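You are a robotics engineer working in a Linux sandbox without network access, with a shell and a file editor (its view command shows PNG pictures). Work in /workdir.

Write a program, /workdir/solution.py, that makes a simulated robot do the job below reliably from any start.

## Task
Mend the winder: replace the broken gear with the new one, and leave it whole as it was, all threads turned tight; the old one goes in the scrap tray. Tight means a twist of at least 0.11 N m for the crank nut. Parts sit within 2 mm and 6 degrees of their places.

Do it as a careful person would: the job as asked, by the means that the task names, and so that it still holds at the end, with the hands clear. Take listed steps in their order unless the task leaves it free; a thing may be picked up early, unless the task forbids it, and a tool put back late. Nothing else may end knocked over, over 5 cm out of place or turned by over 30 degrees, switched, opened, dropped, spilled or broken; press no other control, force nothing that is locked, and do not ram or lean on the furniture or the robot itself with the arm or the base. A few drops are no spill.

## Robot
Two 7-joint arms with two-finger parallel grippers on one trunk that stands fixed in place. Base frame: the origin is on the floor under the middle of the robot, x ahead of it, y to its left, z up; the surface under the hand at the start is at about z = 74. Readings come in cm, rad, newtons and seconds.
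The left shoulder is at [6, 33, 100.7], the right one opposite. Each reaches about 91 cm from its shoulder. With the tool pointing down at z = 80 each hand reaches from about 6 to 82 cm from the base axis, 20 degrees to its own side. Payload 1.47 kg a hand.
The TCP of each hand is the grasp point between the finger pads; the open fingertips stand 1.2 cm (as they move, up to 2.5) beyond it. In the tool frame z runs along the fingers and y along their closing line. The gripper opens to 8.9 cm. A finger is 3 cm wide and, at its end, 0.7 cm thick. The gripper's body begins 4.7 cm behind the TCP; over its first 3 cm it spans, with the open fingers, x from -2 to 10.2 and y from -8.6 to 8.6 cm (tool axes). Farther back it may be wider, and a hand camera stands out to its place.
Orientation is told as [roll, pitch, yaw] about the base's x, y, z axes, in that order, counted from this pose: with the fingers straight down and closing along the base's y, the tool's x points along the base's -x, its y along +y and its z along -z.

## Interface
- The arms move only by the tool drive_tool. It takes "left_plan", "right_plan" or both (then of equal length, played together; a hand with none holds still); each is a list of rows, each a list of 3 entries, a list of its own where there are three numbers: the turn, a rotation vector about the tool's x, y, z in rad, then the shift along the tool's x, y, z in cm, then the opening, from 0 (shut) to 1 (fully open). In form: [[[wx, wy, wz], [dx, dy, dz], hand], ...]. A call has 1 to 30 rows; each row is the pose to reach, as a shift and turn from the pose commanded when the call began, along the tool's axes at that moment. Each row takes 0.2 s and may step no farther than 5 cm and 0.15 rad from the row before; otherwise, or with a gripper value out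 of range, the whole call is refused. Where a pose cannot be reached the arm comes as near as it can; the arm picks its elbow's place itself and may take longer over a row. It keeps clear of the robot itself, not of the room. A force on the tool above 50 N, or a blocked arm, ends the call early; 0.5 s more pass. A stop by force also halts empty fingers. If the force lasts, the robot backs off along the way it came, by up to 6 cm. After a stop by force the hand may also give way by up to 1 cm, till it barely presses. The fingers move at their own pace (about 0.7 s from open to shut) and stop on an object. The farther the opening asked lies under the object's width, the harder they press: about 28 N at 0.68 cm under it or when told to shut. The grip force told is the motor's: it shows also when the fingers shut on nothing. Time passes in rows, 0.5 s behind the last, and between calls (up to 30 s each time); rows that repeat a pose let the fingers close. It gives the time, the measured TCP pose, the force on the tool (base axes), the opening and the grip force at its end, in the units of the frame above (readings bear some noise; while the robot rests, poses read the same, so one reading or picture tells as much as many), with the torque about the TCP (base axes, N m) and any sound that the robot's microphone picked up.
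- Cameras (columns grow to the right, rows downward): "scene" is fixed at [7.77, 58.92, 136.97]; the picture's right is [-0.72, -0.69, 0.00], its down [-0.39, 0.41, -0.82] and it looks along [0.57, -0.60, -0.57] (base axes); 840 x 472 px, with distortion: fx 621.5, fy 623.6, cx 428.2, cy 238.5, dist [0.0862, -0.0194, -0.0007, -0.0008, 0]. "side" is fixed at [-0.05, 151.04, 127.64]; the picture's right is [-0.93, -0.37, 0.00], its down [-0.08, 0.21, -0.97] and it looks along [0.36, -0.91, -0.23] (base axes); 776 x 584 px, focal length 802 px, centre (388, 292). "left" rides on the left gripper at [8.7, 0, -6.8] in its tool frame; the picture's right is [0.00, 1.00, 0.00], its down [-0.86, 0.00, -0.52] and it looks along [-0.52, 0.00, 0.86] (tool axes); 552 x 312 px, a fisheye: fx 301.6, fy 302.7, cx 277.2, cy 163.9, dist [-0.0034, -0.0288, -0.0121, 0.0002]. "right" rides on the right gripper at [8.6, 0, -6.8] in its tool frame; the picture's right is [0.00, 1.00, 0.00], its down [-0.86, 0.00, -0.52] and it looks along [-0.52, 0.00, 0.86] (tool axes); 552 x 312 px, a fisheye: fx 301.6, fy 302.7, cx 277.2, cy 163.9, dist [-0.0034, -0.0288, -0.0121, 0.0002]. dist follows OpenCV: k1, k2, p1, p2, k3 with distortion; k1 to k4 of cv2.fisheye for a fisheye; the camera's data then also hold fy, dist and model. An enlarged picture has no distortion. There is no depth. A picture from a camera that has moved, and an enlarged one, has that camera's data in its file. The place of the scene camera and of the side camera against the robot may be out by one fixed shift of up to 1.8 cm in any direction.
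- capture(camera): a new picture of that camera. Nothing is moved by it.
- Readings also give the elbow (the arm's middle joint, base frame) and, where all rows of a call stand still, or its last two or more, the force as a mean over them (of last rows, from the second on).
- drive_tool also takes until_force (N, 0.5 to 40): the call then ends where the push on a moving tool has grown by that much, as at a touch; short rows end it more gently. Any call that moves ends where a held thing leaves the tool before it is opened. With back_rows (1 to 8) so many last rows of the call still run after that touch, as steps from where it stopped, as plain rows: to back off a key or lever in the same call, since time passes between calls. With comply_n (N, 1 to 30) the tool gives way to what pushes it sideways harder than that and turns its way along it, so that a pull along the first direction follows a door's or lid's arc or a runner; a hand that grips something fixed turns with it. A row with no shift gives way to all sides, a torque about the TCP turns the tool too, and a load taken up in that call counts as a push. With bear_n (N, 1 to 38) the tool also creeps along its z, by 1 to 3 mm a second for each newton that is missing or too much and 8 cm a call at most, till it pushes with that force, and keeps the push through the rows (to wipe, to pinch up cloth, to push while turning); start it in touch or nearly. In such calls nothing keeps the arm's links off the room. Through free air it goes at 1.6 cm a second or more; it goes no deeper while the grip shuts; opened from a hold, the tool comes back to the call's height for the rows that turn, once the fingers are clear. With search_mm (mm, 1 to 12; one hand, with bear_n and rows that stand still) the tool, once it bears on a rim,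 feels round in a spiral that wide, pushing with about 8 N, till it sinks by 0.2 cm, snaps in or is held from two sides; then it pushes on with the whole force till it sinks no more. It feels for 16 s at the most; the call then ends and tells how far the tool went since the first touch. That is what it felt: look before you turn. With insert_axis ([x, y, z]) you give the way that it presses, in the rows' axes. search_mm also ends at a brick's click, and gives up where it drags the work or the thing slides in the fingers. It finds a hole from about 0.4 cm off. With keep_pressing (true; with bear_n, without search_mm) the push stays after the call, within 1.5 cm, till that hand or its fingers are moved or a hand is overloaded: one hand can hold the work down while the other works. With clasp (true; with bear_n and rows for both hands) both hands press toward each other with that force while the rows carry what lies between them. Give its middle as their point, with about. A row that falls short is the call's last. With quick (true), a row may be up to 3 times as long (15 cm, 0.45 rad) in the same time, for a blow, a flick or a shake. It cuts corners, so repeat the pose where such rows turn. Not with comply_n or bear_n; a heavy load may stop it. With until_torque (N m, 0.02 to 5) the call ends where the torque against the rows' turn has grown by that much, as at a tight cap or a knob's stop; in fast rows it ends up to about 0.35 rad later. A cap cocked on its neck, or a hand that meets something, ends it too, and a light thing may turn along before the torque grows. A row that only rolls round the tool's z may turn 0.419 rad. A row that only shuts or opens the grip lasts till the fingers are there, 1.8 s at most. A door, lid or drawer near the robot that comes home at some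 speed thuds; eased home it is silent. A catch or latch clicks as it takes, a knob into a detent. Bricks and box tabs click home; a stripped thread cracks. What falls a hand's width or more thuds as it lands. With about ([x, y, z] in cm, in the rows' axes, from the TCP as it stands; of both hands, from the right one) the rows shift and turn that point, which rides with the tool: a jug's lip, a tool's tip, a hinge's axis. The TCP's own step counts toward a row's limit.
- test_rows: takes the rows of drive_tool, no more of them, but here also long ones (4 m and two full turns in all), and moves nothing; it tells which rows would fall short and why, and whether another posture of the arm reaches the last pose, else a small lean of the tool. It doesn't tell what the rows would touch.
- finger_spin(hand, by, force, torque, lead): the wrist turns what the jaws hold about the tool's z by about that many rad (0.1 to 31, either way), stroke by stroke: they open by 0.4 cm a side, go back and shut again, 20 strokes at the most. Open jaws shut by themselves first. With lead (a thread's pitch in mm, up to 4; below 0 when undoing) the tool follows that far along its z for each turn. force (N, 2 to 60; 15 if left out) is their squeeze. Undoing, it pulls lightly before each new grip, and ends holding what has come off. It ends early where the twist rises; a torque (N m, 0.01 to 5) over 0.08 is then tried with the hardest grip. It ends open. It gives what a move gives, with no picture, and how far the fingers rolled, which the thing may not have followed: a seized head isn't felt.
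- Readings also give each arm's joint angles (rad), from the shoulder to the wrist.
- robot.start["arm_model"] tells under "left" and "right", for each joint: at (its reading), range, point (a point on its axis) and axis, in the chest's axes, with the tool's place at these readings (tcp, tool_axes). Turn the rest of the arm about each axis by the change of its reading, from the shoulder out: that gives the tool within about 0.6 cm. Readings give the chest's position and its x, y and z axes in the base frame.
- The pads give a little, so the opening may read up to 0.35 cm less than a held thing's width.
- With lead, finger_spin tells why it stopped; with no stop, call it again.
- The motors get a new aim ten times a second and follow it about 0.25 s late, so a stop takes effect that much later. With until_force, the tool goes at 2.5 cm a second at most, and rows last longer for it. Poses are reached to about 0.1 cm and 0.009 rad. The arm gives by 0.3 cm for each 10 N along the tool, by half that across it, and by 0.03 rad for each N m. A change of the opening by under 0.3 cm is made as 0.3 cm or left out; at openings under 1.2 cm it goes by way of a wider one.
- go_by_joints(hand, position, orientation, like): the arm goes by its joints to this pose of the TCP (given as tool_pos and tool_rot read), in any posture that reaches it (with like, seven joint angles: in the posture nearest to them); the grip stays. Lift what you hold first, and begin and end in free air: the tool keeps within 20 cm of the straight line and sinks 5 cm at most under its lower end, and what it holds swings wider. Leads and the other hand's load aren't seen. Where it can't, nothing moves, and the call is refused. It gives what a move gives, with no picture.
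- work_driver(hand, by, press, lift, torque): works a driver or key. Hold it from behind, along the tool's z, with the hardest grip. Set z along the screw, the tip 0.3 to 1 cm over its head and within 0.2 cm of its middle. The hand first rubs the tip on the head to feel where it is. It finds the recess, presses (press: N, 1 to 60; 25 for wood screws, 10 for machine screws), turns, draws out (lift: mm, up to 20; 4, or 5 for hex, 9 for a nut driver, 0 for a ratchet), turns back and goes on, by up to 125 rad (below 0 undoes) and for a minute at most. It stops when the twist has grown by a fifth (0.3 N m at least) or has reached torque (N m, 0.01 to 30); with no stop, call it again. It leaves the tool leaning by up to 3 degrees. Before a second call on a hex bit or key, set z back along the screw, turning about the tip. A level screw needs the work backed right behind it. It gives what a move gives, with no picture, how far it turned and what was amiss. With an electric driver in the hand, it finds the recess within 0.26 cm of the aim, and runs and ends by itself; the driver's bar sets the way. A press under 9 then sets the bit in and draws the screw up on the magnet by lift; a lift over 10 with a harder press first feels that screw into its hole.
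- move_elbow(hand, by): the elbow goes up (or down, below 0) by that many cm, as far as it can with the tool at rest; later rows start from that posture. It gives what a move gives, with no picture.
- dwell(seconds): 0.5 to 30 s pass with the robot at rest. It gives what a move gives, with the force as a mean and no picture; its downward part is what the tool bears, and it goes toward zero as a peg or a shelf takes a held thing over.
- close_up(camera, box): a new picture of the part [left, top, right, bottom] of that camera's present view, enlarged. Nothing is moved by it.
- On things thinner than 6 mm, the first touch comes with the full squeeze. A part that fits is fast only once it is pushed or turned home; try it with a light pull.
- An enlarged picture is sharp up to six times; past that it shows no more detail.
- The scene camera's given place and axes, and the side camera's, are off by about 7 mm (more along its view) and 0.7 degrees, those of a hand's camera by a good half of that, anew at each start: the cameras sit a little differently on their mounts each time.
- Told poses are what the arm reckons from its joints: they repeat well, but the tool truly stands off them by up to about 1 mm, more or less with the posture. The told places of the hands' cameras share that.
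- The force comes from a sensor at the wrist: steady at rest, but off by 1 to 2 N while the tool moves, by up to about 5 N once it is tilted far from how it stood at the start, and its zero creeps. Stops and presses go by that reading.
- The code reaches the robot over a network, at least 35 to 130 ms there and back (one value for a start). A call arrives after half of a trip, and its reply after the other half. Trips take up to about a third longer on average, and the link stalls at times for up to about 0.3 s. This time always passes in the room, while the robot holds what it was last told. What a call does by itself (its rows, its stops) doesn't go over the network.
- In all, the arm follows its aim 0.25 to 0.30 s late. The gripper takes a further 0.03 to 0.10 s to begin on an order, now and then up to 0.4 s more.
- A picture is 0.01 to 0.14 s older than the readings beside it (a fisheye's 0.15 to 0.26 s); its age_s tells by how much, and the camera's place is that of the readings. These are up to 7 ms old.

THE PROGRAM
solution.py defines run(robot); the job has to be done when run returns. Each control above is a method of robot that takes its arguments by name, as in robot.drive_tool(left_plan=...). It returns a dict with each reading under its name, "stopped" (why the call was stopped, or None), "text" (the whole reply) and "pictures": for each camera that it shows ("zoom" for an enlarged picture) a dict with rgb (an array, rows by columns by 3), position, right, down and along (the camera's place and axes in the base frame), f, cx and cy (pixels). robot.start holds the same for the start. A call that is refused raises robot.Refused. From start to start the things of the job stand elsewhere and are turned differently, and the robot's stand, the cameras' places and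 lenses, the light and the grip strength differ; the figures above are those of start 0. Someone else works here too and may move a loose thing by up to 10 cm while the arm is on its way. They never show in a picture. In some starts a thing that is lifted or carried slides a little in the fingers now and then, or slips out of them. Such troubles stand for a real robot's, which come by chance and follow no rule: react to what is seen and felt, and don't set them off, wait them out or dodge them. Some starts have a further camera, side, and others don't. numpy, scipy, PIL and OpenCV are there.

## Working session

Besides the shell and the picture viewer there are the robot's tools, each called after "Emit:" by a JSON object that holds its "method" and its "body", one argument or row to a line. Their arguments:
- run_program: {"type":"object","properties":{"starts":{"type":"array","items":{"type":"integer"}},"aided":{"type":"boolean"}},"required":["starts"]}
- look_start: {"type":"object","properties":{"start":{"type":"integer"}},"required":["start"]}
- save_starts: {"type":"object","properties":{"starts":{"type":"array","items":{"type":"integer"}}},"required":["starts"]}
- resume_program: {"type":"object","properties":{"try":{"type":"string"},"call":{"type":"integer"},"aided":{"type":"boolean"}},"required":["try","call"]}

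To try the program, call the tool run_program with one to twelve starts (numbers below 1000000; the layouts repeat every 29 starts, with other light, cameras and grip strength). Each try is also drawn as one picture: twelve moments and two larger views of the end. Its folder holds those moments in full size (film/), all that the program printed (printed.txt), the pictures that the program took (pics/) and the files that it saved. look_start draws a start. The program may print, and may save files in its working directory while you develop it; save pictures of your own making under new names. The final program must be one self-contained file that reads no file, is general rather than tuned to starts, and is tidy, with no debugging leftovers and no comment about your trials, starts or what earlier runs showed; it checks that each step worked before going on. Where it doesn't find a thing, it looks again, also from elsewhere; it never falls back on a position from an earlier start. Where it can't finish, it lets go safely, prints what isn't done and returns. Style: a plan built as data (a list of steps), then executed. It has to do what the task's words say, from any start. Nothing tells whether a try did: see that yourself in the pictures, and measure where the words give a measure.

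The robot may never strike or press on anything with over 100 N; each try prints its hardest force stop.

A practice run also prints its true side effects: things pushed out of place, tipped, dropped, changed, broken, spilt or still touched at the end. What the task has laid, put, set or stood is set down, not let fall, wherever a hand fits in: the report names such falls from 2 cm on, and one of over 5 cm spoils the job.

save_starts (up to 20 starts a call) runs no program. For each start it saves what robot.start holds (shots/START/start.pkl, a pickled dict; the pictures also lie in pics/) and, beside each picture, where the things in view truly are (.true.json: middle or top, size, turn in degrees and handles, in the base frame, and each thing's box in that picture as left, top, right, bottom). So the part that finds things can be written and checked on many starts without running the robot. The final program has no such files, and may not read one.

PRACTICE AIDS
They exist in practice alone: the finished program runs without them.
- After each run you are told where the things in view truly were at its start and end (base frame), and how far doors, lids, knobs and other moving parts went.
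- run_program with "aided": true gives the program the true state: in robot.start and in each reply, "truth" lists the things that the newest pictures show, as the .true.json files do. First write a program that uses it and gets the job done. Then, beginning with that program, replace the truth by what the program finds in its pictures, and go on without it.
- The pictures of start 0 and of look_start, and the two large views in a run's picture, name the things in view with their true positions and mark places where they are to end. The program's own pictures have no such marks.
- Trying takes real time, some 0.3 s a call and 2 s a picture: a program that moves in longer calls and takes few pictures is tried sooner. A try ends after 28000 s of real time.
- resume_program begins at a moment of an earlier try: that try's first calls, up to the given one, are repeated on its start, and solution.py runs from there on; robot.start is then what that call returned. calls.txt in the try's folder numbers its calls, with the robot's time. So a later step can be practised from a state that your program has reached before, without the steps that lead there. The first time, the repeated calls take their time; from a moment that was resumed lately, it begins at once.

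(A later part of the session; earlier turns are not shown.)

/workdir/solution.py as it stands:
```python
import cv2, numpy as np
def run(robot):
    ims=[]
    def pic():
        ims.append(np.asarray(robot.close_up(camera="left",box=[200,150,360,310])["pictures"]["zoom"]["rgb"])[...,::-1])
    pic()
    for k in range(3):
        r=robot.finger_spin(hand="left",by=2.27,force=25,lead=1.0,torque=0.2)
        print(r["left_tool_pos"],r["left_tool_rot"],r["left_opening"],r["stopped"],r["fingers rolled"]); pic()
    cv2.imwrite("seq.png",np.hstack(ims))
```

```bash
cd /workdir; cat dev/l.sh dev/s.sh dev/build.sh; cat dev/debug.py; ls runs | tail -30
```

```text
#!/bin/bash
# l.sh RUN START : print the log
cat $(ls -d /workdir/runs/$(printf %03d $1)_start$2 /workdir/runs/$(printf %03d $1)_start$2_* 2>/dev/null| head -1)/log.txt
#!/bin/bash
# s.sh RUN START FROM_CALL TO_CALL [WIDTH]: the log between two calls, shortened
dev/l.sh $1 $2 | awk -v a=$3 -v b=$4 '{n=substr($0,2,3)+0} n>=a && n<=b' | sed -E 's/^\[ *([0-9]+) +[0-9]+\] */\1 /; s/ T \[[^]]*\]//; s/; the commanded pose now lies.*//; s/changed by as much as was asked/touch/; s/until_force/uf/; s/ drive / /' | cut -c1-${5:-170}
#!/bin/bash
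cd /workdir
cat src/[a-z]_*.py > /tmp/final.py
if [ "$1" = final ]; then cp /tmp/final.py solution.py; else cat /tmp/final.py dev/debug.py $1 > solution.py; fi
python -c "import ast;ast.parse(open('solution.py').read())"; wc -l /tmp/final.py


# ================= debugging wrapper (not part of the final program)
import time as _time, pickle as _pickle, traceback as _tb, os as _os, sys as _sys
np.set_printoptions(precision=2, suppress=True, linewidth=200)
_D = dict(log=None, n=0, calls=0, truth={}, t=0, depth=0, t0=_time.time(), mender=None)
_NAMES = {"winder": "winder base", "nut": "crank nut", "cone": "winding cone", "crank": "winder crank", "guard": "gear guard", "pinion": "spindle pinion", "idler": "idler gear"}
def _log(*a):
    if _D["log"] is None: _D["log"] = open("log.txt", "w")
    print(f"[{_D['calls']:3d} {_D['t']:5.0f}]" + " " * _D["depth"], *a, file=_D["log"], flush=True)
def _desc(T): return f"[{T[0,3]:.2f} {T[1,3]:.2f} {T[2,3]:.2f}] y{math.degrees(yaw_of(T)):.1f} t{math.degrees(tilt_of(T)):.1f}"
def _versus(part, pose):
    t = _D["truth"].get(_NAMES.get(part.name, part.name))
    if not t: return ""
    c = Body(part.shape).corners(); mid = (c.min(0) + c.max(0)) / 2
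    mid = {"winder": (-4.9, 0, 5.3), "new gear": (0, 0, 1.64), "broken gear": (0, 0, 1.64), "scrap tray": (0, 0, 1.0)}.get(part.name, mid)
    dy = math.degrees(wrapped(yaw_of(pose) - math.radians(t["yaw"]), part.period or TURN / 4))
    return f" | err {apply(pose, mid) - t['centre']} dyaw {dy:.1f} tilt {t['tilt']}"
class _Robot:
    def __init__(s, r): s.r, s.start, s.Refused = r, r.start, r.Refused; s.take(r.start)
    def take(s, r):
        _D["t"] = r.get("t", _D["t"])
        for t in r.get("truth") or []:
            if "centre" in t: _D["truth"][t["name"]] = t
    def __getattr__(s, name):
        def call(**k):
            _D["calls"] += 1
            try: r = getattr(s.r, name)(**k)
            except s.Refused as e: _log("REFUSED", name, e); raise
            s.take(r); _D["last"] = r
            if name not in ("capture", "close_up"):
                h = k.get("hand") or ("right" if "right_plan" in k else "left"); plan = k.get(h + "_plan")
                opts = {a: b for a, b in k.items() if not a.endswith("_plan") and a != "hand"}
                extra = [l for l in r["text"].split("\n") if not l.startswith(("left", "right", "chest", "t:", "stopped"))]
                _log(f". {h[0]} {name[:5]} {len(plan) if plan else ''} {opts or ''} ->", r[h + "_tool_pos"], r[h + "_tool_rot"], "F", r[h + "_ft_force"], "T", r[h + "_torque"], "o", r[h + "_opening"], "J", [round(r[h + "_joint angles"][i], 1) for i in range(7)], (r["stopped"] or "").replace("stopped in ", "").replace(f" ({h} hand)", "").replace("the force on the tool ", "F ")[:150], " ".join(extra)[:200])
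            return r
        return call
def _trace(cls, name):
    f = getattr(cls, name)
    def g(self, *a, **k):
        _D["mender"] = self
        if name == "carry_out":
            _pickle.dump(dict(step=[i for i, s in enumerate(PLAN) if s[1] is a[0] and s[2] == a[1]][0], board=self.bench.board.pose.tolist(),
                parts={n: (q.pose.tolist(), q.found, q.sure, q in self.bench.base.riders) for n, q in self.bench.parts.items()},
                hands=[(h.aim.tolist(), h.width, h.mount.tolist(), h.calibrated, h is self.active) for h in self.hands]), open(f"state_{_D['calls']}.pkl", "wb"))
        _log(name, *[getattr(x, "name", x if isinstance(x, str) else "") for x in a]); _D["depth"] += 1
        try: return f(self, *a, **k)
        except Trouble as e:
            if not getattr(e, "logged", 0): _log("TROUBLE", e); e.logged = 1
            raise
        finally:
            _D["depth"] -= 1
            if name in ("locate", "review", "see_held", "release"):
                p = a[0].held if name == "see_held" else a[-1]
                if p: _log(f"= {p.name} {_desc(p.pose)} seat {np.array(self.bench.off_seat(p))}{_versus(p, p.pose)}")
            if name == "calibrate": _log("= mount", a[0].mount[:3, 3], np.degrees(rotation_vector(a[0].mount[:3, :3])))
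    g.__name__ = name; setattr(cls, name, g)
for _c, _ns in ((Lookout, "calibrate inspect locate survey withdraw hunt examine"), (Mender, "choose_grasp approach stand_up set_down lift see_held release lay park line_up insert review recover carry_out")):
    for _n in _ns.split():
        if hasattr(_c, _n): _trace(_c, _n)
def _overlay(v, bodies, others):
    im = v.rgb[..., ::-1].copy()
    for b in bodies:
        P, t = b.edges(v.eye); sh = v.shows(P, others); P, t = P[sh], t[sh]
        if len(P) < 3: continue
        off, g, cl, sc = v.match(P, t, 0.05)
        for q, o, c, s in zip(v.project(P), off, cl, sc):
            cv2.circle(im, (int(q[0] * 8), int(q[1] * 8)), 6, (0, 255, 0) if c > .5 and abs(o) < max(.04, 1.2 / s) else (255, 0, 255), -1, cv2.LINE_AA, 3)
    return im
_best_fit = Lookout.best_fit
def _bf(self, part, views, *a, **k):
    t0 = _time.process_time(); b = _best_fit(self, part, views, *a, **k); v = views[-1]
    _log(f"fit {part.name} v{[getattr(x, 'n', 0) for x in views]} {a} score {b.score:.2f} n{b.seen:.0f} {'flat' if b.sigma[2] < .05 else 'free'} {_desc(b.pose)}{_versus(part, b.pose)} {_time.process_time() - t0:.1f}s")
    cv2.imwrite(f"o{getattr(v, 'n', 0):03d}_{part.name.replace(' ', '')}.jpg", _overlay(v, [b], self.bench.others(part)))
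    return b
Lookout.best_fit = _bf
_sightings = Lookout.sightings
def _sg(self, part, views, *a):
    t0 = _time.process_time(); S = _sightings(self, part, views, *a)
    _log(f"sight {part.name} v{[getattr(x, 'n', 0) for x in views]} {a[0]} {_time.process_time() - t0:.0f}s " + (f"{S[0].score:.2f} {_desc(S[0].pose)}{_versus(part, S[0].pose)} next " + " ".join(f"{s.score:.2f}/t{math.degrees(tilt_of(s.pose)):.0f}" for s in S[1:] if distance(s.pose, S[0].pose) > 0.6 or abs(tilt_of(s.pose) - tilt_of(S[0].pose)) > 0.3)[:40] if S else "nothing"))
    if S: cv2.imwrite(f"o{getattr(views[-1], 'n', 0):03d}_sight.jpg", _overlay(views[-1], S[:1], self.bench.others(part)))
    return S
Lookout.sightings = _sg
_fit = fit
def fit(b, views, others=(), *a, **k):
    r = _fit(b, views, others, *a, **k); who = _sys._getframe(1).f_code.co_name
    if who not in ("fitted", "<genexpr>", "<listcomp>"):
        _log(f"fit in {who} v{[getattr(x, 'n', 0) for x in views]} score {b.score:.2f} n{b.seen:.0f} {_desc(b.pose)}")
        cv2.imwrite(f"o{getattr(views[-1], 'n', 0):03d}_{who}.jpg", _overlay(views[-1], [b], others))
    return r
_picture = Hand.picture
def _pic(self, *a, **k):
    v = _picture(self, *a, **k); _D["n"] += 1; v.n = _D["n"]
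    p = list(_D["last"]["pictures"].values())[0]; m = _D["mender"]
    _pickle.dump(dict(pic={**p, "rgb": cv2.imencode(".png", np.asarray(p["rgb"]))[1]}, told=v.told, mount=self.mount.copy(), tool=self.pose, opening=self.opening, hand=self.name,
                      truth=dict(_D["truth"]), parts={n: (q.pose, q.found, q in m.bench.base.riders) for n, q in m.bench.parts.items()}, board=m.bench.board.pose), open(f"v{v.n:03d}.pkl", "wb"))
    return v
Hand.picture = _pic
_run = run
_STATE = None
def _resumed(robot):
    now = robot.start; st = _STATE["start"]; robot.start = st
    for p in st["pictures"].values(): p["rgb"] = np.zeros((312, 552, 3), np.uint8)
    init = Mender.__init__
    def new_init(self, r):
        init(self, r); b = self.bench; b.board.pose = np.array(_STATE["board"]); b.base.riders = []
        for n, (pose, found, sure, on) in _STATE["parts"].items():
            q = b.parts[n]; q.pose, q.found, q.sure = np.array(pose), found, sure
            if on: b.base.riders.append(q)
        for h, (aim, width, mount, cal, act) in zip(self.hands, _STATE["hands"]):
            h.aim, h.width, h.mount[:] = np.array(aim), width, np.array(mount)
            if "left_tool_pos" in now: h.readings = now
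            else: h.readings = robot.dwell(seconds=0.5)
            h.calibrated = cal
            if act: self.active = h
    Mender.__init__ = new_init; Mender.survey = lambda self: None
    _D["calls"] = _STATE["call"]; _D["n"] = 100
    _STATE["plan"] = list(PLAN); co = Mender.carry_out
    def skip(self, action, name):
        i = [i for i, s in enumerate(PLAN) if s[1] is action and s[2] == name][0]
        if _STATE["step"] <= i <= _STATE["last"]: co(self, action, name)
    Mender.carry_out = skip
    robot.dwell = robot.r.dwell
def run(robot):
    try:
        robot = _Robot(robot)
        if _STATE: _resumed(robot)
        _run(robot)
    except Exception: _log("\n".join(l for l in _tb.format_exc().split("\n") if "^^" not in l and "~~" not in l and " in g" not in l and "try: return" not in l)); print(_tb.format_exc()[-200:])
    print(f"calls {_D['calls']} pictures {_D['n']} t {_D['t']:.0f} real {_time.time() - _D['t0']:.0f}")
029_start43
029_start44
029_start46
029_start51
029_start56
032_start104
032_start105
032_start106
032_start107
032_start108
032_start109
032_start110
032_start111
032_start56
032_start68
032_start88
032_start91
033_start112
033_start113
033_start114
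033_start115
033_start116
033_start117
033_start118
033_start119
033_start120
033_start121
033_start122
033_start123
034_start117
```

```bash
cd /workdir; grep -n "screw\|start_thread\|feel\|spin" runs/033_start117/printed.txt | head -40; wc runs/033_start117/printed.txt
```

```text
14:Stopped: no attempt with the nut worked. Not done: screw the crank nut tight, put the cone on, see that the crank points as it did.
 15 154 768 runs/033_start117/printed.txt
```

```bash
cd /workdir; dev/s.sh 33 117 225 262 230
```

```text
225 . l 1 {'bear_n': 5, 'search_mm': 2, 'insert_axis': [0.01774308597145665, -0.014444948270429034, 0.9997382289227876]} -> [63.3, 11.99, 81.32] [0.019, 0.009, -1.588] F [0.2, -0.2, 0.7] o 1.8 J [0.4, 0.6, 0.0, 1.6, -0.0, 0.9, 1.9
226 . l 3 {'uf': 3} -> [63.3, 11.99, 81.32] [0.019, 0.009, -1.588] F [0.2, -0.4, 0.6] o 1.8 J [0.4, 0.6, 0.0, 1.6, -0.0, 0.9, 1.9] row 3: F touch
226 release left crank
227 . l 1  -> [63.3, 11.99, 81.31] [0.019, 0.009, -1.588] F [0.1, -0.4, 0.3] o 3.37 J [0.4, 0.6, 0.0, 1.6, -0.0, 0.9, 1.9]  
228 . l 6  -> [63.29, 12.0, 85.83] [0.021, 0.009, -1.588] F [0.0, -0.4, 0.2] o 3.37 J [0.4, 0.6, -0.0, 1.6, -0.0, 1.0, 1.9]  
228 = crank [63.34 14.95 78.30] y-91.2 t1.2 seat [ 0.18 -0.14  0.03]
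228 review crank
229 . l 8  -> [63.76, 23.87, 93.78] [0.002, -0.004, -1.592] F [-0.2, -0.4, -0.1] o 3.37 J [0.2, 0.4, -0.1, 1.6, 0.0, 1.1, 1.7]  
231 . l 13  -> [67.6, 20.81, 93.73] [0.0, -0.003, -2.897] F [0.2, -0.4, 0.0] o 3.37 J [0.1, 0.6, 0.1, 1.3, -0.1, 1.2, 0.5]  
232 fit winder v[53, 54] (False,) score 0.69 n1715 flat [63.46 14.98 74.78] y-93.4 t0.0 0.6s
232 fit crank v[53, 54] (False,) score 0.60 n608 free [63.47 15.04 78.58] y-91.6 t4.0 0.3s
232 = crank [63.47 15.04 78.58] y-91.6 t4.0 seat [0.06 0.02 0.07]
232 carry_out  nut
232 review nut
232 = nut [53.81 10.46 74.79] y106.6 t0.0 seat [10.66 -5.34  0.  ]
232 choose_grasp nut 
232 approach left nut 
233 . l 8  -> [53.84, 10.48, 82.01] [-0.002, 0.0, -2.332] F [0.1, -0.4, 0.3] o 3.37 J [0.3, 0.4, 0.1, 2.0, -0.1, 0.8, 1.3]  
234 fit nut v[55] (False,) score 0.82 n303 flat [53.85 10.66 74.79] y106.6 t0.0 0.2s
235 . l 1  -> [53.88, 10.62, 81.1] [0.0, 0.0, -2.332] F [-0.1, -0.6, 0.2] o 3.37 J [0.3, 0.4, 0.1, 2.0, -0.1, 0.8, 1.3]  
236 . l 11 {'uf': 5} -> [53.87, 10.7, 77.52] [0.0, 0.0, -2.323] F [-0.1, -0.4, 0.0] o 3.37 J [0.3, 0.5, 0.1, 2.0, -0.1, 0.7, 1.3]  
237 . l 1  -> [53.87, 10.7, 77.53] [0.0, 0.0, -2.323] F [-0.2, -0.2, 0.3] o 2.16 J [0.3, 0.5, 0.1, 2.0, -0.1, 0.7, 1.3]  
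237 lift left nut
238 . l 3 {'uf': 9} -> [53.96, 10.61, 78.58] [0.0, 0.0, -2.323] F [-0.1, -0.5, -0.6] o 2.16 J [0.3, 0.5, 0.1, 2.0, -0.1, 0.7, 1.3]  
238 line_up left
239 . l 11  -> [63.46, 14.99, 84.93] [0.002, 0.0, -2.152] F [0.0, -0.5, -0.1] o 2.16 J [0.3, 0.6, 0.0, 1.6, -0.0, 1.0, 1.3]  
239 see_held left winder
240 fit in see_held v[56] score 0.75 n261 [63.42 14.95 82.15] y116.7 t0.1
240 fit in see_held v[56] score 0.19 n257 [63.50 15.05 81.65] y116.7 t0.1
240 fit in see_held v[56] score 0.19 n266 [63.41 14.90 81.45] y116.7 t0.1
240 fit in see_held v[56] score 0.32 n286 [63.42 14.94 80.95] y116.7 t0.1
240 fit in see_held v[56] score 0.74 n262 [63.43 14.95 82.15] y116.7 t0.4
240 fit in see_held v[56] score 0.19 n256 [63.50 15.05 81.65] y116.7 t0.4
240 fit in see_held v[56] score 0.19 n271 [63.42 14.91 81.44] y116.7 t1.2
240 fit in see_held v[56] score 0.33 n292 [63.45 14.96 80.93] y116.7 t2.6
240 fit winder v[56] (False,) score 0.65 n1038 flat [63.45 14.87 74.79] y-93.0 t0.0 0.4s
240 = nut [63.42 14.95 82.15] y116.7 t0.1 seat [0.08 2.01 0.  ]
241 . l 3 {'uf': 3} -> [63.51, 14.91, 84.37] [0.002, 0.0, -2.152] F [-0.3, -0.3, -0.4] o 2.16 J [0.3, 0.6, 0.0, 1.6, -0.0, 1.0, 1.3]  
242 . l 13 {'uf': 2.5} -> [63.53, 14.95, 83.97] [0.002, 0.0, -2.152] F [-0.2, 0.0, 0.6] o 2.16 J [0.3, 0.6, 0.0, 1.6, -0.0, 0.9, 1.3] row 7: F touch
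243 . l 1 {'bear_n': 5, 'search_mm': 2, 'insert_axis': [0.00017958835083661394, -0.000507125901519189, 0.9999998552856615]} -> [63.41, 14.83, 83.66] [-0.007, 0.0, -2.148] F [-0.2, -0.1, 0.5] o 2.04 J [0.3, 0.6, 0.0, 1.6, -0.0, 0.9
244 . l finge  {'by': 12.566370614359172, 'force': 25, 'lead': 1.0, 'torque': 0.2} -> [63.43, 15.07, 83.55] [0.002, -0.009, 2.731] F [-0.5, 0.6, 0.3] o 0.53 J [0.1, 0.6, 0.2, 1.6, -0.2, 1.0, -0.0] the grip shut on nothing fingers 
244 recover nut
245 . l 1  -> [63.44, 15.07, 83.55] [0.002, -0.009, 2.731] F [0.0, -0.3, 0.2] o 3.4 J [0.1, 0.6, 0.2, 1.6, -0.2, 1.0, -0.0]  
246 . l 6  -> [63.4, 15.03, 89.54] [0.002, -0.009, 2.731] F [0.2, -0.3, -0.2] o 3.4 J [0.1, 0.5, 0.2, 1.6, -0.1, 1.1, -0.0]  
246 review nut
246 locate nut
246 hunt nut
247 . l 5  -> [68.73, 12.39, 93.21] [-0.002, 0.0, 2.733] F [0.2, -0.1, 0.1] o 3.4 J [0.2, 0.7, 0.2, 1.1, -0.2, 1.3, -0.0]  
248 . l 1  -> [68.73, 12.39, 93.19] [-0.002, 0.0, 2.733] F [0.0, -0.3, 0.2] o 8.84 J [0.2, 0.7, 0.2, 1.1, -0.2, 1.3, -0.0]  
249 sight nut v[57] [63.36 14.8  75.99] 2s 0.57 [62.78 18.11 80.08] y84.0 t41.2 next 0.44/t137 0.44/t140 0.43/t149 0.43/t23 0
249 examine nut
250 . l 4  -> [64.67, 17.09, 90.97] [-0.002, 0.0, 2.733] F [0.1, -0.3, 0.0] o 8.84 J [0.1, 0.5, 0.2, 1.5, -0.1, 1.1, -0.1]  
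252 . l 13  -> [64.34, 19.13, 90.98] [0.0, -0.003, -2.244] F [0.1, -0.6, -0.1] o 8.84 J [0.2, 0.5, 0.0, 1.6, -0.0, 1.1, 1.1]  
253 fit in sightings v[58, 59] score 0.55 n551 [61.90 19.12 78.70] y27.1 t49.0
253 fit in sightings v[58, 59] score 0.45 n552 [61.89 19.06 78.70] y21.3 t47.8
253 fit in sightings v[58, 59] score 0.55 n551 [61.90 19.14 78.70] y33.6 t49.5
253 fit in sightings v[58, 59] score 0.53 n551 [61.90 19.12 78.70] y27.2 t48.9
253 fit in sightings v[58, 59] score 0.23 n594 [62.72 18.28 80.09] y33.5 t29.1
253 fit in sightings v[58, 59] score 0.24 n542 [62.68 18.30 80.21] y24.8 t33.2
253 fit in sightings v[58, 59] score 0.52 n818 [62.42 17.96 79.82] y-164.4 t129.9
253 fit in sightings v[58, 59] score 0.47 n814 [62.38 17.94 79.77] y-160.2 t129.3
253 fit in sightings v[58, 59] score 0.56 n551 [61.90 19.14 78.70] y26.0 t49.3
253 fit in sightings v[58, 59] score 0.52 n552 [61.90 19.12 78.70] y25.9 t48.9
253 fit in sightings v[58, 59] score 0.57 n552 [61.90 19.13 78.70] y31.1 t49.2
253 fit in sightings v[58, 59] score 0.45 n552 [61.89 19.08 78.70] y21.3 t48.3
253 fit in sightings v[58, 59] score 0.52 n819 [62.42 17.96 79.82] y-166.6 t129.9
253 fit in sightings v[58, 59] score 0.49 n815 [62.40 17.95 79.80] y-177.2 t129.8
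253 fit in sightings v[58, 59] score 0.45 n551 [61.88 19.03 78.71] y28.4 t47.0
253 fit in sightings v[58, 59] score 0.45 n551 [61.88 19.03 78.71] y21.5 t47.0
253 fit in sightings v[58, 59] score 0.37 n508 [61.64 18.43 78.47] y108.6 t34.3
253 fit in sightings v[58, 59] score 0.37 n506 [61.64 18.43 78.47] y99.8 t34.3
253 fit in sightings v[58, 59] score 0.37 n771 [62.07 17.66 79.06] y-161.3 t124.5
253 fit in sightings v[58, 59] score 0.37 n771 [62.06 17.65 79.06] y-156.4 t124.4
253 fit in sightings v[58, 59] score 0.46 n814 [62.35 17.94 79.71] y-162.7 t127.8
253 fit in sightings v[58, 59] score 0.26 n650 [63.31 19.64 79.53] y-6.2 t53.1
253 fit in sightings v[58, 59] score 0.31 n558 [62.04 18.44 79.12] y147.6 t45.3
253 fit in sightings v[58, 59] score 0.45 n818 [62.36 17.94 79.73] y-155.1 t128.3
253 fit in sightings v[58, 59] score 0.46 n818 [62.37 17.94 79.75] y-153.5 t128.7
253 fit in sightings v[58, 59] score 0.37 n510 [61.65 18.43 78.48] y2.6 t34.3
253 fit in sightings v[58, 59] score 0.35 n547 [61.43 18.03 79.05] y127.1 t77.5
253 fit in sightings v[58, 59] score 0.40 n590 [61.85 17.52 78.64] y174.0 t78.8
253 sight nut v[58, 59] [63.24 17.8  80.71] 9s 0.52 [62.42 17.96 79.82] y-166.6 t129.9 next 0.57/t49 0.56/t49 0.55/t49 0.55/t49 0.53
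253 fit nut v[58, 59] (False,) score 0.48 n819 free [62.39 17.95 79.79] y-168.4 t129.6 0.2s
253 = nut [62.39 17.95 79.79] y-168.4 t129.6 seat [ 3.25 -0.35  2.26]
253 = nut [62.39 17.95 79.79] y-168.4 t129.6 seat [ 3.25 -0.35  2.26]
253 stand_up nut
253 TROUBLE no hand can stand the nut up
253 recover nut
254 . l 6  -> [64.33, 19.12, 96.94] [0.0, -0.003, -2.244] F [0.0, -0.4, -0.1] o 8.84 J [0.2, 0.4, 0.0, 1.4, -0.0, 1.3, 1.1]  
254 review nut
254 locate nut
254 hunt nut
255 . l 4  -> [65.89, 23.09, 93.2] [0.0, -0.003, -2.244] F [0.1, -0.3, -0.1] o 8.84 J [0.2, 0.5, -0.0, 1.5, 0.0, 1.2, 1.1]  
256 sight nut v[60] [62.14 18.56 75.99] 2s 0.53 [64.71 25.08 80.05] y-0.0 t22.8 next 0.47/t64 0.46/t64 0.38/t127 0.36/t100 0.
256 examine nut
257 . l 4  -> [66.04, 26.56, 91.09] [0.002, 0.0, -2.243] F [0.1, -0.3, 0.3] o 8.84 J [0.1, 0.5, -0.0, 1.5, 0.0, 1.1, 1.0]  
259 . l 13  -> [64.03, 26.64, 91.04] [0.004, -0.005, -0.932] F [-0.1, -0.3, 0.1] o 8.84 J [0.3, 0.4, -0.2, 1.6, 0.1, 1.1, 2.2]  
260 fit in sightings v[61, 62] score 0.14 n554 [64.80 25.42 80.02] y121.0 t30.5
260 fit in sightings v[61, 62] score 0.28 n535 [64.42 24.62 78.53] y177.0 t36.5
260 fit in sightings v[61, 62] score 0.39 n315 [64.02 24.86 77.96] y-0.7 t12.3
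260 fit in sightings v[61, 62] score 0.36 n225 [63.85 24.45 77.65] y139.1 t32.9
260 fit in sightings v[61, 62] score 0.38 n228 [63.85 24.39 77.68] y146.7 t35.3
260 fit in sightings v[61, 62] score 0.21 n907 [64.48 25.19 80.82] y93.5 t164.2
260 fit in sightings v[61, 62] score 0.33 n414 [63.44 24.98 78.56] y87.7 t70.4
260 fit in sightings v[61, 62] score 0.46 n290 [64.25 25.24 77.92] y-1.5 t37.8
260 fit in sightings v[61, 62] score 0.25 n462 [64.16 24.84 78.43] y-126.1 t28.9
260 fit in sightings v[61, 62] score 0.35 n255 [64.45 24.34 77.83] y-117.6 t43.7
260 fit in sightings v[61, 62] score 0.35 n522 [64.07 25.07 78.56] y0.3 t14.5
260 fit in sightings v[61, 62] score 0.23 n543 [64.03 24.67 78.68] y-133.0 t37.9
260 fit in sightings v[61, 62] score 0.26 n541 [64.07 24.53 78.58] y-141.0 t42.6
260 fit in sightings v[61, 62] score 0.23 n855 [63.98 24.95 80.33] y-133.5 t163.0
260 fit in sightings v[61, 62] score 0.25 n437 [64.42 24.45 78.42] y-151.0 t74.6
260 fit in sightings v[61, 62] score 0.32 n560 [64.54 24.79 78.84] y-122.4 t78.3
260 fit in sightings v[61, 62] score 0.33 n579 [64.60 24.83 78.98] y-122.5 t74.0
260 fit in sightings v[61, 62] score 0.47 n281 [64.24 25.24 77.91] y-3.8 t37.6
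260 sight nut v[61, 62] [64.95 25.29 80.76] 7s 0.28 [64.42 24.62 78.53] y177.0 t36.5 next 0.21/t164
261 . l 5  -> [58.69, 23.33, 93.16] [0.002, 0.003, -0.934] F [0.0, 0.0, -0.1] o 8.84 J [0.4, 0.3, -0.2, 1.8, 0.1, 1.1, 2.3]  
262 sight nut v[63] [62.14 18.56 75.99] 2s 0.47 [63.29 25.06 79.80] y0.0 t29.5 next 0.42/t84 0.35/t6 0.22/t155
262 examine nut
```

```bash
cd /workdir; for r in 32 33; do for d in runs/0${r}_start*; do echo "== $d"; grep -n "line_up" $d/log.txt >/dev/null; awk '/carry_out.*nut/{c++} c>=2' $d/log.txt | grep -E "^\[.*(\. [lr] (drive|finge))|= nut" | awk '/until_force.: 2.5/ && !f {f=1} f' | head -4 | sed -E 's/^\[ *([0-9]+) +[0-9]+\] */\1 /; s/ T \[[^]]*\]//; s/ J \[[^]]*\]//; s/; the commanded pose now lies.*//; s/changed by as much as was asked/touch/; s/until_force/uf/; s/ drive / /; s/, .insert_axis[^]]*\]//' | cut -c1-200; done; done
```

```text
== runs/032_start104
212 . l 13 {'uf': 2.5} -> [70.91, 10.28, 84.05] [0.0, 0.002, 0.281] F [-0.6, 0.9, 0.4] o 2.15 row 7: F touch
213 . l 1 {'bear_n': 5, 'search_mm': 2} -> [70.77, 10.29, 83.63] [0.003, -0.002, 0.272] F [0.8, 1.0, 1.0] o 2.11 row 1: it sank and bears again, or is held from two sides; the commanded pose is now th
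214 . l finge  {'by': 12.566370614359172, 'force': 25, 'lead': 1.0, 'torque': 0.2} -> [70.89, 10.32, 83.5] [0.0, -0.01, 0.267] F [-0.2, 0.5, 0.6] o 3.26  fingers rolled: 12.566 strokes: 5
215 . l 1  -> [70.81, 10.26, 83.48] [-0.003, -0.002, 0.267] F [-0.2, 0.7, 0.6] o 3.26  
== runs/032_start105
197 . l 13 {'uf': 2.5} -> [59.18, 10.96, 84.03] [0.005, 0.0, -2.295] F [-0.3, 0.3, 0.2] o 2.16 row 7: F touch
198 . l 1 {'bear_n': 5, 'search_mm': 2} -> [58.91, 10.94, 83.6] [0.005, 0.004, -2.29] F [0.3, -0.1, 0.5] o 2.03 row 1: it sank and bears again, or is held from two sides; the commanded pose is now the
199 . l finge  {'by': 12.566370614359172, 'force': 25, 'lead': 1.0, 'torque': 0.2} -> [58.86, 10.91, 83.42] [-0.014, 0.002, 0.848] F [-0.6, -0.1, -0.3] o 3.17  fingers rolled: 12.566 strokes: 5
200 . l 1  -> [59.03, 10.87, 83.42] [-0.002, -0.005, 0.848] F [-0.5, 0.1, -0.1] o 3.17  
== runs/032_start106
198 . l 12 {'uf': 2.5} -> [61.42, 4.69, 83.91] [-0.002, 0.005, -2.182] F [-0.6, 0.2, -0.5] o 2.03 row 8: F touch
199 . l 1 {'bear_n': 5, 'search_mm': 2} -> [60.99, 4.69, 83.58] [0.012, 0.014, -2.168] F [6.2, -1.2, 2.8] o 2.03  the left tool went since the first touch: [-0.4, 0.01, -0.04]
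200 . l finge  {'by': 12.566370614359172, 'force': 25, 'lead': 1.0, 'torque': 0.2} -> [60.98, 4.68, 83.34] [-0.005, -0.011, 0.948] F [0.1, 0.2, -0.2] o 3.16  fingers rolled: 12.566 strokes: 5
201 . l 1  -> [61.36, 4.69, 83.39] [0.0, 0.002, 0.946] F [-0.1, -0.1, -0.3] o 3.16  
== runs/032_start107
200 . l 13 {'uf': 2.5} -> [65.21, 6.77, 83.93] [0.002, -0.002, 2.178] F [-0.7, 0.4, 0.5] o 2.16 row 7: F touch
201 . l 1 {'bear_n': 5, 'search_mm': 2} -> [65.22, 6.77, 83.61] [-0.009, 0.0, 2.178] F [0.3, 0.3, 1.4] o 2.04 row 1: it sank and bears again, or is held from two sides; the commanded pose is now the m
202 . l finge  {'by': 12.566370614359172, 'force': 25, 'lead': 1.0, 'torque': 0.2} -> [65.19, 6.85, 83.46] [-0.016, 0.002, 2.168] F [-0.5, 0.0, 0.4] o 3.16  fingers rolled: 12.566 strokes: 6
203 . l 1  -> [65.03, 6.82, 83.47] [-0.007, 0.003, 2.168] F [-0.3, 0.1, 0.5] o 3.16  
== runs/032_start108
208 . l 13 {'uf': 2.5} -> [62.03, 17.15, 83.92] [0.0, 0.002, -2.26] F [0.0, 0.8, 0.3] o 2.15 row 7: F touch
209 . l 1 {'bear_n': 5, 'search_mm': 2} -> [61.82, 17.14, 83.47] [0.0, 0.0, -2.262] F [0.6, 0.3, 0.7] o 2.05 row 1: it sank and bears again, or is held from two sides; the commanded pose is now the me
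210 . l finge  {'by': 12.566370614359172, 'force': 25, 'lead': 1.0, 'torque': 0.2} -> [61.87, 17.17, 83.34] [0.012, 0.005, 0.885] F [-0.2, 0.6, 0.3] o 3.17  fingers rolled: 12.566 strokes: 5
211 . l 1  -> [62.01, 17.2, 83.39] [-0.002, -0.002, 0.883] F [-0.3, 0.6, 0.1] o 3.17  
== runs/032_start109
192 . l 13 {'uf': 2.5} -> [63.17, 5.09, 83.67] [0.002, -0.002, 2.382] F [-0.2, 0.5, 0.1] o 2.16 row 9: F touch
193 . l finge  {'by': 12.566370614359172, 'force': 25, 'lead': 1.0, 'torque': 0.2} -> [63.06, 5.21, 83.46] [0.005, 0.003, 2.375] F [-0.1, 0.0, 0.0] o 3.24  fingers rolled: 12.566 strokes: 6
194 . l 1  -> [63.16, 5.18, 83.46] [-0.004, 0.0, 2.375] F [0.0, -0.1, -0.2] o 3.24  
195 . l finge  {'by': 12.566370614359172, 'force': 25, 'lead': 1.0, 'torque': 0.2} -> [63.11, 5.14, 83.28] [-0.009, 0.003, 2.379] F [-0.1, -0.1, -0.1] o 3.17  fingers rolled: 12.566 strokes: 6
== runs/032_start110
219 . l 13 {'uf': 2.5} -> [60.4, 15.86, 83.61] [-0.002, -0.002, -2.447] F [0.3, -0.8, 0.0] o 2.15 row 9: F touch
220 . l finge  {'by': 12.566370614359172, 'force': 25, 'lead': 1.0, 'torque': 0.2} -> [60.29, 15.74, 83.45] [0.009, 0.003, 0.689] F [-0.3, -0.9, -0.1] o 3.35  fingers rolled: 12.566 strokes: 5
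221 . l 1  -> [60.26, 15.75, 83.43] [0.0, 0.0, 0.69] F [0.1, -0.5, 0.4] o 3.35  
222 . l finge  {'by': 12.566370614359172, 'force': 25, 'lead': 1.0, 'torque': 0.2} -> [60.34, 15.84, 83.37] [-0.002, 0.009, 0.691] F [0.4, -0.5, 0.3] o 3.15  fingers rolled: 12.566 strokes: 5
== runs/032_start111
207 . l 13 {'uf': 2.5} -> [55.34, 4.0, 83.61] [0.0, -0.002, -2.746] F [-0.3, 0.2, -0.6] o 2.04 row 9: F touch
208 . l finge  {'by': 12.566370614359172, 'force': 25, 'lead': 1.0, 'torque': 0.2} -> [55.34, 3.97, 83.44] [0.009, -0.009, 0.391] F [0.0, 0.1, -0.3] o 3.17  fingers rolled: 12.566 strokes: 5
209 . l 1  -> [55.27, 3.94, 83.46] [-0.003, -0.002, 0.391] F [0.0, 0.0, -0.3] o 3.17  
210 . l finge  {'by': 12.566370614359172, 'force': 25, 'lead': 1.0, 'torque': 0.2} -> [55.25, 3.94, 83.33] [0.0, 0.012, 0.382] F [0.3, -0.2, -0.4] o 3.17  fingers rolled: 12.566 strokes: 5
== runs/032_start56
208 . l 12 {'uf': 2.5} -> [71.31, 9.12, 83.64] [0.004, -0.002, -1.726] F [-0.6, 0.3, -1.0] o 2.16 row 8: F touch
209 . l finge  {'by': 12.566370614359172, 'force': 25, 'lead': 1.0, 'torque': 0.2} -> [71.29, 8.95, 83.42] [-0.003, -0.009, 1.407] F [0.3, -0.4, -0.7] o 3.32  fingers rolled: 12.566 strokes: 5
210 . l 1  -> [71.35, 9.09, 83.41] [0.002, 0.003, 1.407] F [0.2, -0.5, -0.8] o 3.32  
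211 . l finge  {'by': 12.566370614359172, 'force': 25, 'lead': 1.0, 'torque': 0.2} -> [71.32, 8.94, 83.14] [0.012, 0.002, 1.4] F [0.7, -0.4, -1.0] o 3.17  fingers rolled: 12.566 strokes: 6
== runs/032_start68
229 . l 13 {'uf': 2.5} -> [61.3, 16.73, 83.64] [0.004, 0.001, 2.927] F [-0.1, -0.1, 0.2] o 2.16 row 9: F touch
230 . l finge  {'by': 12.566370614359172, 'force': 25, 'lead': 1.0, 'torque': 0.2} -> [61.26, 16.73, 83.52] [0.005, -0.007, -0.213] F [-0.2, -0.1, 0.0] o 3.36  fingers rolled: 12.566 strokes: 5
231 . l 1  -> [61.28, 16.74, 83.52] [0.0, 0.005, -0.213] F [-0.2, -0.1, 0.1] o 3.36  
232 . l finge  {'by': 12.566370614359172, 'force': 25, 'lead': 1.0, 'torque': 0.2} -> [61.27, 16.73, 83.31] [0.011, 0.0, -0.22] F [-0.3, -0.2, -0.2] o 3.24  fingers rolled: 12.566 strokes: 5
== runs/032_start88
218 . l 13 {'uf': 2.5} -> [63.46, 15.1, 83.59] [0.0, 0.0, -2.669] F [0.1, -0.5, 0.6] o 2.17 row 10: F touch
219 . l finge  {'by': 12.566370614359172, 'force': 25, 'lead': 1.0, 'torque': 0.2} -> [63.47, 15.15, 83.49] [-0.011, 0.009, 0.469] F [0.0, -0.3, 0.4] o 3.35  fingers rolled: 12.566 strokes: 5
220 . l 1  -> [63.44, 15.07, 83.48] [-0.003, -0.001, 0.469] F [0.3, -0.2, 0.2] o 3.35  
221 . l finge  {'by': 12.566370614359172, 'force': 25, 'lead': 1.0, 'torque': 0.2} -> [63.44, 15.1, 83.46] [-0.007, -0.005, 0.47] F [0.3, -0.5, 0.7] o 3.29  fingers rolled: 12.566 strokes: 5
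== runs/032_start91
197 . l 12 {'uf': 2.5} -> [63.15, 5.73, 83.56] [0.002, 0.0, -2.358] F [0.2, -0.3, -0.2] o 2.05 row 9: F touch
198 . l finge  {'by': 12.566370614359172, 'force': 25, 'lead': 1.0, 'torque': 0.2} -> [63.12, 5.67, 83.37] [0.009, -0.002, 0.777] F [0.3, -0.4, -0.2] o 3.17  fingers rolled: 12.566 strokes: 5
199 . l 1  -> [63.09, 5.66, 83.36] [-0.002, 0.005, 0.777] F [0.2, -0.3, 0.0] o 3.17  
200 . l finge  {'by': 12.566370614359172, 'force': 25, 'lead': 1.0, 'torque': 0.2} -> [63.08, 5.68, 83.14] [0.002, 0.014, 0.773] F [0.2, -0.2, 0.1] o 3.17  fingers rolled: 12.566 strokes: 5
== runs/033_start112
192 . l 12 {'uf': 2.5} -> [55.75, -3.86, 83.68] [0.0, 0.0, 2.875] F [-0.5, 0.0, 0.0] o 2.16 row 8: F touch
193 . l finge  {'by': 12.566370614359172, 'force': 25, 'lead': 1.0, 'torque': 0.2} -> [55.59, -3.79, 83.55] [0.0, -0.002, -0.27] F [-0.3, 0.1, -0.1] o 3.24  fingers rolled: 12.566 strokes: 5
194 . l 1  -> [55.66, -3.98, 83.57] [0.0, -0.002, -0.27] F [-0.6, 0.0, 0.1] o 3.24  
195 . l finge  {'by': 12.566370614359172, 'force': 25, 'lead': 1.0, 'torque': 0.2} -> [55.63, -3.83, 83.45] [0.005, -0.007, -0.274] F [-0.3, 0.2, -0.2] o 3.24  fingers rolled: 12.566 strokes: 5
== runs/033_start113
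210 . l 13 {'uf': 2.5} -> [60.14, 16.61, 83.93] [-0.003, 0.002, -2.019] F [0.4, -0.3, 0.1] o 2.16 row 7: F touch
211 . l 1 {'bear_n': 5, 'search_mm': 2} -> [60.09, 16.74, 83.47] [-0.007, 0.0, -2.018] F [-0.1, -0.3, 1.0] o 2.05 row 1: it sank and bears again, or is held from two sides; the commanded pose is now t
212 . l finge  {'by': 12.566370614359172, 'force': 25, 'lead': 1.0, 'torque': 0.2} -> [60.02, 16.59, 83.23] [0.007, -0.01, 1.117] F [0.5, -0.5, -0.3] o 3.17  fingers rolled: 12.566 strokes: 5
213 . l 1  -> [60.09, 16.5, 83.27] [0.009, 0.0, 1.117] F [0.4, -0.4, -0.5] o 3.17  
== runs/033_start114
== runs/033_start115
236 . l 13 {'uf': 2.5} -> [58.86, -1.4, 83.6] [-0.003, 0.0, -2.567] F [-0.7, 0.2, 0.2] o 2.05 row 9: F touch
237 . l finge  {'by': 12.566370614359172, 'force': 25, 'lead': 1.0, 'torque': 0.2} -> [58.88, -1.37, 83.35] [0.005, 0.007, 0.576] F [-0.2, -0.6, 0.2] o 3.17  fingers rolled: 12.566 strokes: 5
238 . l 1  -> [58.8, -1.42, 83.36] [-0.005, -0.002, 0.576] F [0.0, -0.5, 0.1] o 3.17  
239 . l finge  {'by': 12.566370614359172, 'force': 25, 'lead': 1.0, 'torque': 0.2} -> [58.81, -1.39, 83.17] [-0.005, 0.014, 0.569] F [-0.4, -0.6, 0.1] o 3.17  fingers rolled: 12.566 strokes: 5
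== runs/033_start116
181 . l 13 {'uf': 2.5} -> [57.64, 14.14, 83.9] [-0.002, 0.007, -1.047] F [0.1, 1.1, 0.2] o 2.16 row 7: F touch
182 . l 1 {'bear_n': 5, 'search_mm': 2} -> [57.72, 14.04, 83.58] [-0.003, -0.002, -1.046] F [0.5, 1.7, 1.2] o 2.04 row 1: it sank and bears again, or is held from two sides; the commanded pose is now 
183 . l finge  {'by': 12.566370614359172, 'force': 25, 'lead': 1.0, 'torque': 0.2} -> [57.7, 14.08, 83.45] [0.01, 0.011, 2.091] F [-0.1, 0.3, 0.6] o 3.16  fingers rolled: 12.566 strokes: 5
184 . l 1  -> [57.62, 14.06, 83.43] [-0.004, -0.001, 2.084] F [0.0, 0.5, 0.4] o 3.16  
== runs/033_start117
242 . l 13 {'uf': 2.5} -> [63.53, 14.95, 83.97] [0.002, 0.0, -2.152] F [-0.2, 0.0, 0.6] o 2.16 row 7: F touch
243 . l 1 {'bear_n': 5, 'search_mm': 2} -> [63.41, 14.83, 83.66] [-0.007, 0.0, -2.148] F [-0.2, -0.1, 0.5] o 2.04 row 1: it sank and bears again, or is held from two sides; the commanded pose is now t
244 . l finge  {'by': 12.566370614359172, 'force': 25, 'lead': 1.0, 'torque': 0.2} -> [63.43, 15.07, 83.55] [0.002, -0.009, 2.731] F [-0.5, 0.6, 0.3] o 0.53 the grip shut on nothing fingers rolled: 4.
245 . l 1  -> [63.44, 15.07, 83.55] [0.002, -0.009, 2.731] F [0.0, -0.3, 0.2] o 3.4  
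== runs/033_start118
202 . l 13 {'uf': 2.5} -> [54.82, 15.2, 83.59] [0.002, 0.0, -2.628] F [0.5, -0.2, 0.0] o 2.16 row 9: F touch
203 . l finge  {'by': 12.566370614359172, 'force': 25, 'lead': 1.0, 'torque': 0.2} -> [54.83, 15.22, 83.47] [-0.012, 0.007, 0.504] F [0.2, 0.1, -0.1] o 3.28  fingers rolled: 12.566 strokes: 5
204 . l 1  -> [54.87, 15.16, 83.48] [0.005, -0.003, 0.504] F [0.2, 0.0, 0.1] o 3.28  
205 . l finge  {'by': 12.566370614359172, 'force': 25, 'lead': 1.0, 'torque': 0.2} -> [54.78, 15.17, 83.29] [-0.004, -0.007, 0.502] F [0.5, 0.1, -0.2] o 3.35  fingers rolled: 12.566 strokes: 5
== runs/033_start119
197 . l 13 {'uf': 2.5} -> [59.94, 7.76, 83.6] [0.005, 0.0, -2.756] F [0.3, -0.6, -0.4] o 2.17 row 10: F touch
198 . l finge  {'by': 12.566370614359172, 'force': 25, 'lead': 1.0, 'torque': 0.2} -> [59.88, 7.7, 83.3] [0.009, 0.007, 0.382] F [0.5, -0.7, -0.3] o 3.36  fingers rolled: 12.566 strokes: 5
199 . l 1  -> [59.87, 7.71, 83.31] [0.002, 0.002, 0.382] F [0.4, -0.5, -0.2] o 3.36  
200 . l finge  {'by': 12.566370614359172, 'force': 25, 'lead': 1.0, 'torque': 0.2} -> [59.89, 7.74, 83.09] [-0.004, 0.005, 0.38] F [0.3, -0.8, -0.5] o 3.25  fingers rolled: 12.566 strokes: 5
== runs/033_start120
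197 . l 13 {'uf': 2.5} -> [63.08, 5.75, 83.59] [0.0, -0.002, -2.355] F [-1.2, 0.0, -0.5] o 2.05 row 9: F touch
198 . l finge  {'by': 12.566370614359172, 'force': 25, 'lead': 1.0, 'torque': 0.2} -> [63.06, 5.69, 83.43] [0.003, 0.009, 0.784] F [-0.3, -0.2, -0.1] o 3.17  fingers rolled: 12.566 strokes: 5
199 . l 1  -> [63.05, 5.72, 83.43] [-0.003, 0.0, 0.783] F [-0.2, -0.4, -0.3] o 3.17  
200 . l finge  {'by': 12.566370614359172, 'force': 25, 'lead': 1.0, 'torque': 0.2} -> [62.98, 5.71, 83.31] [-0.009, 0.007, 0.775] F [-0.1, -0.3, -0.3] o 3.17  fingers rolled: 12.566 strokes: 5
== runs/033_start121
232 . l 13 {'uf': 2.5} -> [54.16, 1.18, 83.96] [-0.002, 0.002, 2.931] F [-0.2, 0.0, -0.4] o 2.2 row 9: F touch
233 . l finge  {'by': 12.566370614359172, 'force': 25, 'lead': 1.0, 'torque': 0.2} -> [54.17, 1.17, 83.81] [-0.004, 0.005, -0.211] F [-0.2, 0.1, -1.0] o 3.4  fingers rolled: 12.566 strokes: 5
234 . l 1  -> [54.17, 1.17, 83.81] [-0.004, 0.005, -0.211] F [-0.2, 0.1, -0.8] o 3.4  
235 . l finge  {'by': 12.566370614359172, 'force': 25, 'lead': 1.0, 'torque': 0.2} -> [54.09, 1.17, 83.61] [0.005, -0.005, -0.22] F [0.1, 0.0, -1.0] o 3.29  fingers rolled: 12.566 strokes: 5
== runs/033_start122
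203 . l 13 {'uf': 2.5} -> [57.62, 5.54, 83.97] [0.0, -0.003, -2.318] F [-0.8, 0.1, 0.4] o 2.15 row 7: F touch
204 . l 1 {'bear_n': 5, 'search_mm': 2} -> [57.54, 5.56, 83.59] [-0.003, -0.002, -2.32] F [0.0, 0.4, 1.0] o 2.15 row 1: it sank and bears again, or is held from two sides; the commanded pose is now th
205 . l finge  {'by': 12.566370614359172, 'force': 25, 'lead': 1.0, 'torque': 0.2} -> [57.55, 5.54, 83.4] [0.012, -0.004, 0.818] F [-0.3, 0.1, 0.6] o 3.37  fingers rolled: 12.566 strokes: 5
206 . l 1  -> [57.49, 5.48, 83.4] [0.002, -0.001, 0.818] F [-0.1, 0.4, 0.9] o 3.37  
== runs/033_start123
186 . r 13 {'uf': 2.5} -> [61.22, 0.9, 83.54] [-0.002, 0.0, 1.932] F [-0.5, 0.3, 0.2] o 2.05 row 8: F touch
187 . r finge  {'by': 12.566370614359172, 'force': 25, 'lead': 1.0, 'torque': 0.2} -> [61.19, 0.86, 83.3] [-0.009, -0.01, 1.923] F [-0.1, 0.2, -0.1] o 3.15  fingers rolled: 12.566 strokes: 5
188 . r 1  -> [61.21, 0.88, 83.32] [0.001, -0.001, 1.923] F [0.2, 0.2, 0.2] o 3.15  
189 . r finge  {'by': 12.566370614359172, 'force': 25, 'lead': 1.0, 'torque': 0.2} -> [61.16, 0.95, 83.09] [-0.009, -0.007, 1.925] F [0.0, -0.1, 0.3] o 3.15  fingers rolled: 12.566 strokes: 5
```

```bash
cd /workdir; cat dev/q1.py; cat dev/vv.py; cat dev/resume.py; ls runs/033_start117 | head -50
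```

```text
exec(open('/workdir/dev/vv.py').read().split("if __name__")[0])
class R: pass
r=R(); r.start=pickle.load(open('shots/4/start.pkl','rb'))
fs=sorted(glob.glob(rundir('29.33')+'/v*.pkl')); v=load('29.33',int(fs[-1][-7:-4]))
M=Mender(r); M.bench=v.bench; M.active=M.hands[0]; part=v.bench.parts['nut']; terrain=M.bench.terrain(part)
print(desc(part.pose), apply(inverse(M.bench.base.pose),part.pose[:3,3]), (inverse(M.bench.base.pose)@part.pose)[:3,2])
n=0; rows=[]
for g,h in itertools.product(part.pinch_grasps(),M.hands):
    tool=part.pose@g.pose
    rows.append((h.reaches(tool),terrain.clearance(apply(tool,palm_shape(part.spread).cloud),.8),terrain.clearance(apply(tool,finger_shape(part.spread).cloud),0),g.width,g.drawback))
rows=np.array(rows); print(len(rows)); ok=rows[(rows[:,0]>0)&(rows[:,1]>.5)]; print(ok[np.argsort(-ok[:,2])][:8])
sheet([raw(v)],1,600)
M.take=lambda h,p,g: print('take',h.name,g.width,g.drawback,desc(p.pose@g.pose)); M.lay=lambda h,g: print('lay',desc(g))
t=time.time(); M.stand_up(part); print(time.time()-t)
import pickle,os,sys,glob,json,time
exec(compile(''.join(open(f).read() for f in sorted(glob.glob('/workdir/src/[a-z]_*.py'))),'src','exec'))
np.set_printoptions(precision=2,suppress=True,linewidth=180)
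_v=open('/workdir/dev/vis.py').read(); exec(_v[_v.index('def overlay'):_v.index('def winder')])
def rundir(r):
    a=str(r).split('.'); return glob.glob(f'/workdir/runs/{int(a[0]):03d}_'+(f'start{a[1]}' if len(a)>1 else '*'))[0]
def load(r,n):
    d=pickle.load(open(f'{rundir(r)}/v{n:03d}.pkl','rb')); p=dict(d['pic']); p['rgb']=cv2.imdecode(p['rgb'],1)
    v=View(p,d['told'],d['mount'],Body(finger_shape(d['opening']),d['tool'])); v.d=d; v.name=f'{r}/{n}'; v.truth=d['truth']
    b=Bench(); b.board.pose=d['board']; b.base.riders=[]
    for k,(pose,found,on) in d['parts'].items():
        q=b.parts[k]; q.pose=pose; q.found=found
        if on: b.base.riders.append(q)
    v.bench=b
    return v
def raw(v):
    im=v.rgb[...,::-1].copy(); cv2.putText(im,v.name,(4,16),0,.6,(0,255,255),1); return im
if __name__=='__main__' and sys.argv[0].endswith('vv.py'):
    r=sys.argv[1]; ims=[]
    for a in sys.argv[4:]:
        if a[0]=='o':
            for f in sorted(glob.glob(f'{rundir(r)}/o{int(a[1:]):03d}_*.jpg')):
                im=cv2.imread(f); cv2.putText(im,os.path.basename(f),(4,16),0,.6,(0,255,255),1); ims.append(im)
        else: ims.append(raw(load(r,int(a))))
    sheet(ims,int(sys.argv[2]),int(sys.argv[3]))
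# resume.py RUN CALL [LAST_STEP] [extra.py] : build solution.py to go on from that saved state
import sys,pickle,glob,os,numpy as np
a=sys.argv[1].split('.'); d=glob.glob(f'/workdir/runs/{int(a[0]):03d}_start{a[1]}')[0]; n=int(d.split('start')[-1].split('_')[0])
st=pickle.load(open(f'{d}/state_{sys.argv[2]}.pkl','rb')); s=pickle.load(open(f'/workdir/shots/{n}/start.pkl','rb'))
def plain(x):
    if isinstance(x,dict): return {k:plain(v) for k,v in x.items() if k not in('rgb','text','truth','scene','side')}
    if isinstance(x,(list,tuple,np.ndarray)): return [plain(v) for v in x]
    return x.item() if isinstance(x,np.generic) else x
st=plain(st); st.update(start=plain(s),call=int(sys.argv[2]),last=int(sys.argv[3]) if len(sys.argv)>3 else 99)
open('/tmp/state.py','w').write(f'_STATE = {st!r}\n'+(open(sys.argv[4]).read() if len(sys.argv)>4 else ''))
os.system('/workdir/dev/build.sh /tmp/state.py')
calls.txt
film
film.png
log.txt
o000_survey.jpg
o001_winder.jpg
o002_sight.jpg
o003_sight.jpg
o004_winder.jpg
o005_winder.jpg
o006_winder.jpg
o007_winder.jpg
o008_calibrate.jpg
o008_winder.jpg
o009_scraptray.jpg
o010_scraptray.jpg
o011_sight.jpg
o012_sight.jpg
o013_newgear.jpg
o014_newgear.jpg
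o015_newgear.jpg
o016_calibrate.jpg
o016_newgear.jpg
o018_newgear.jpg
o018_sight.jpg
o018_sightings.jpg
o019_winder.jpg
o020_see_held.jpg
o021_cone.jpg
o022_winder.jpg
o023_see_held.jpg
o024_nut.jpg
o025_winder.jpg
o026_see_held.jpg
o027_crank.jpg
o028_winder.jpg
o029_see_held.jpg
o030_guard.jpg
o031_winder.jpg
o032_scraptray.jpg
o032_see_held.jpg
o033_brokengear.jpg
o034_study_wheels.jpg
o034_winder.jpg
o035_newgear.jpg
o036_see_held.jpg
o037_newgear.jpg
o038_newgear.jpg
o039_sight.jpg
o041_newgear.jpg
```

```bash
cd /workdir; sed -e "s/fs=sorted(glob.glob(rundir('29.33')+'\/v\*.pkl')); v=load('29.33',int(fs\[-1\]\[-7:-4\]))/v=load('33.117',60); v.bench.parts['nut'].found=True/" -e "s/sheet(\[raw(v)\],1,600)/sheet([raw(load('33.117',n)) for n in (58,59)],2,600)/" dev/q1.py > dev/q3.py; python dev/q3.py 2>&1 | tail -20
```

```text
[62.393 17.948 79.789] yaw -168.37 tilt 129.56 [-3.01 -1.22  5.  ] [-0.7  -0.33 -0.64]
480
[[ 1.    2.79 -0.7   2.04  2.28]
 [ 1.    4.1  -0.7   2.04  2.28]
 [ 1.    3.46 -0.71  2.04  2.36]
 [ 1.    1.22 -0.71  2.04  2.36]
 [ 1.    4.14 -0.74  2.04  3.56]
 [ 1.    2.84 -0.74  2.04  3.56]
 [ 1.    2.85 -0.74  2.04  1.56]
 [ 1.    2.86 -0.74  2.04  3.56]]
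Traceback (most recent call last):
  File "/workdir/dev/q3.py", line 14, in <module>
    t=time.time(); M.stand_up(part); print(time.time()-t)
                   ~~~~~~~~~~^^^^^^
  File "src", line 1589, in stand_up
Trouble: no hand can stand the nut up
```

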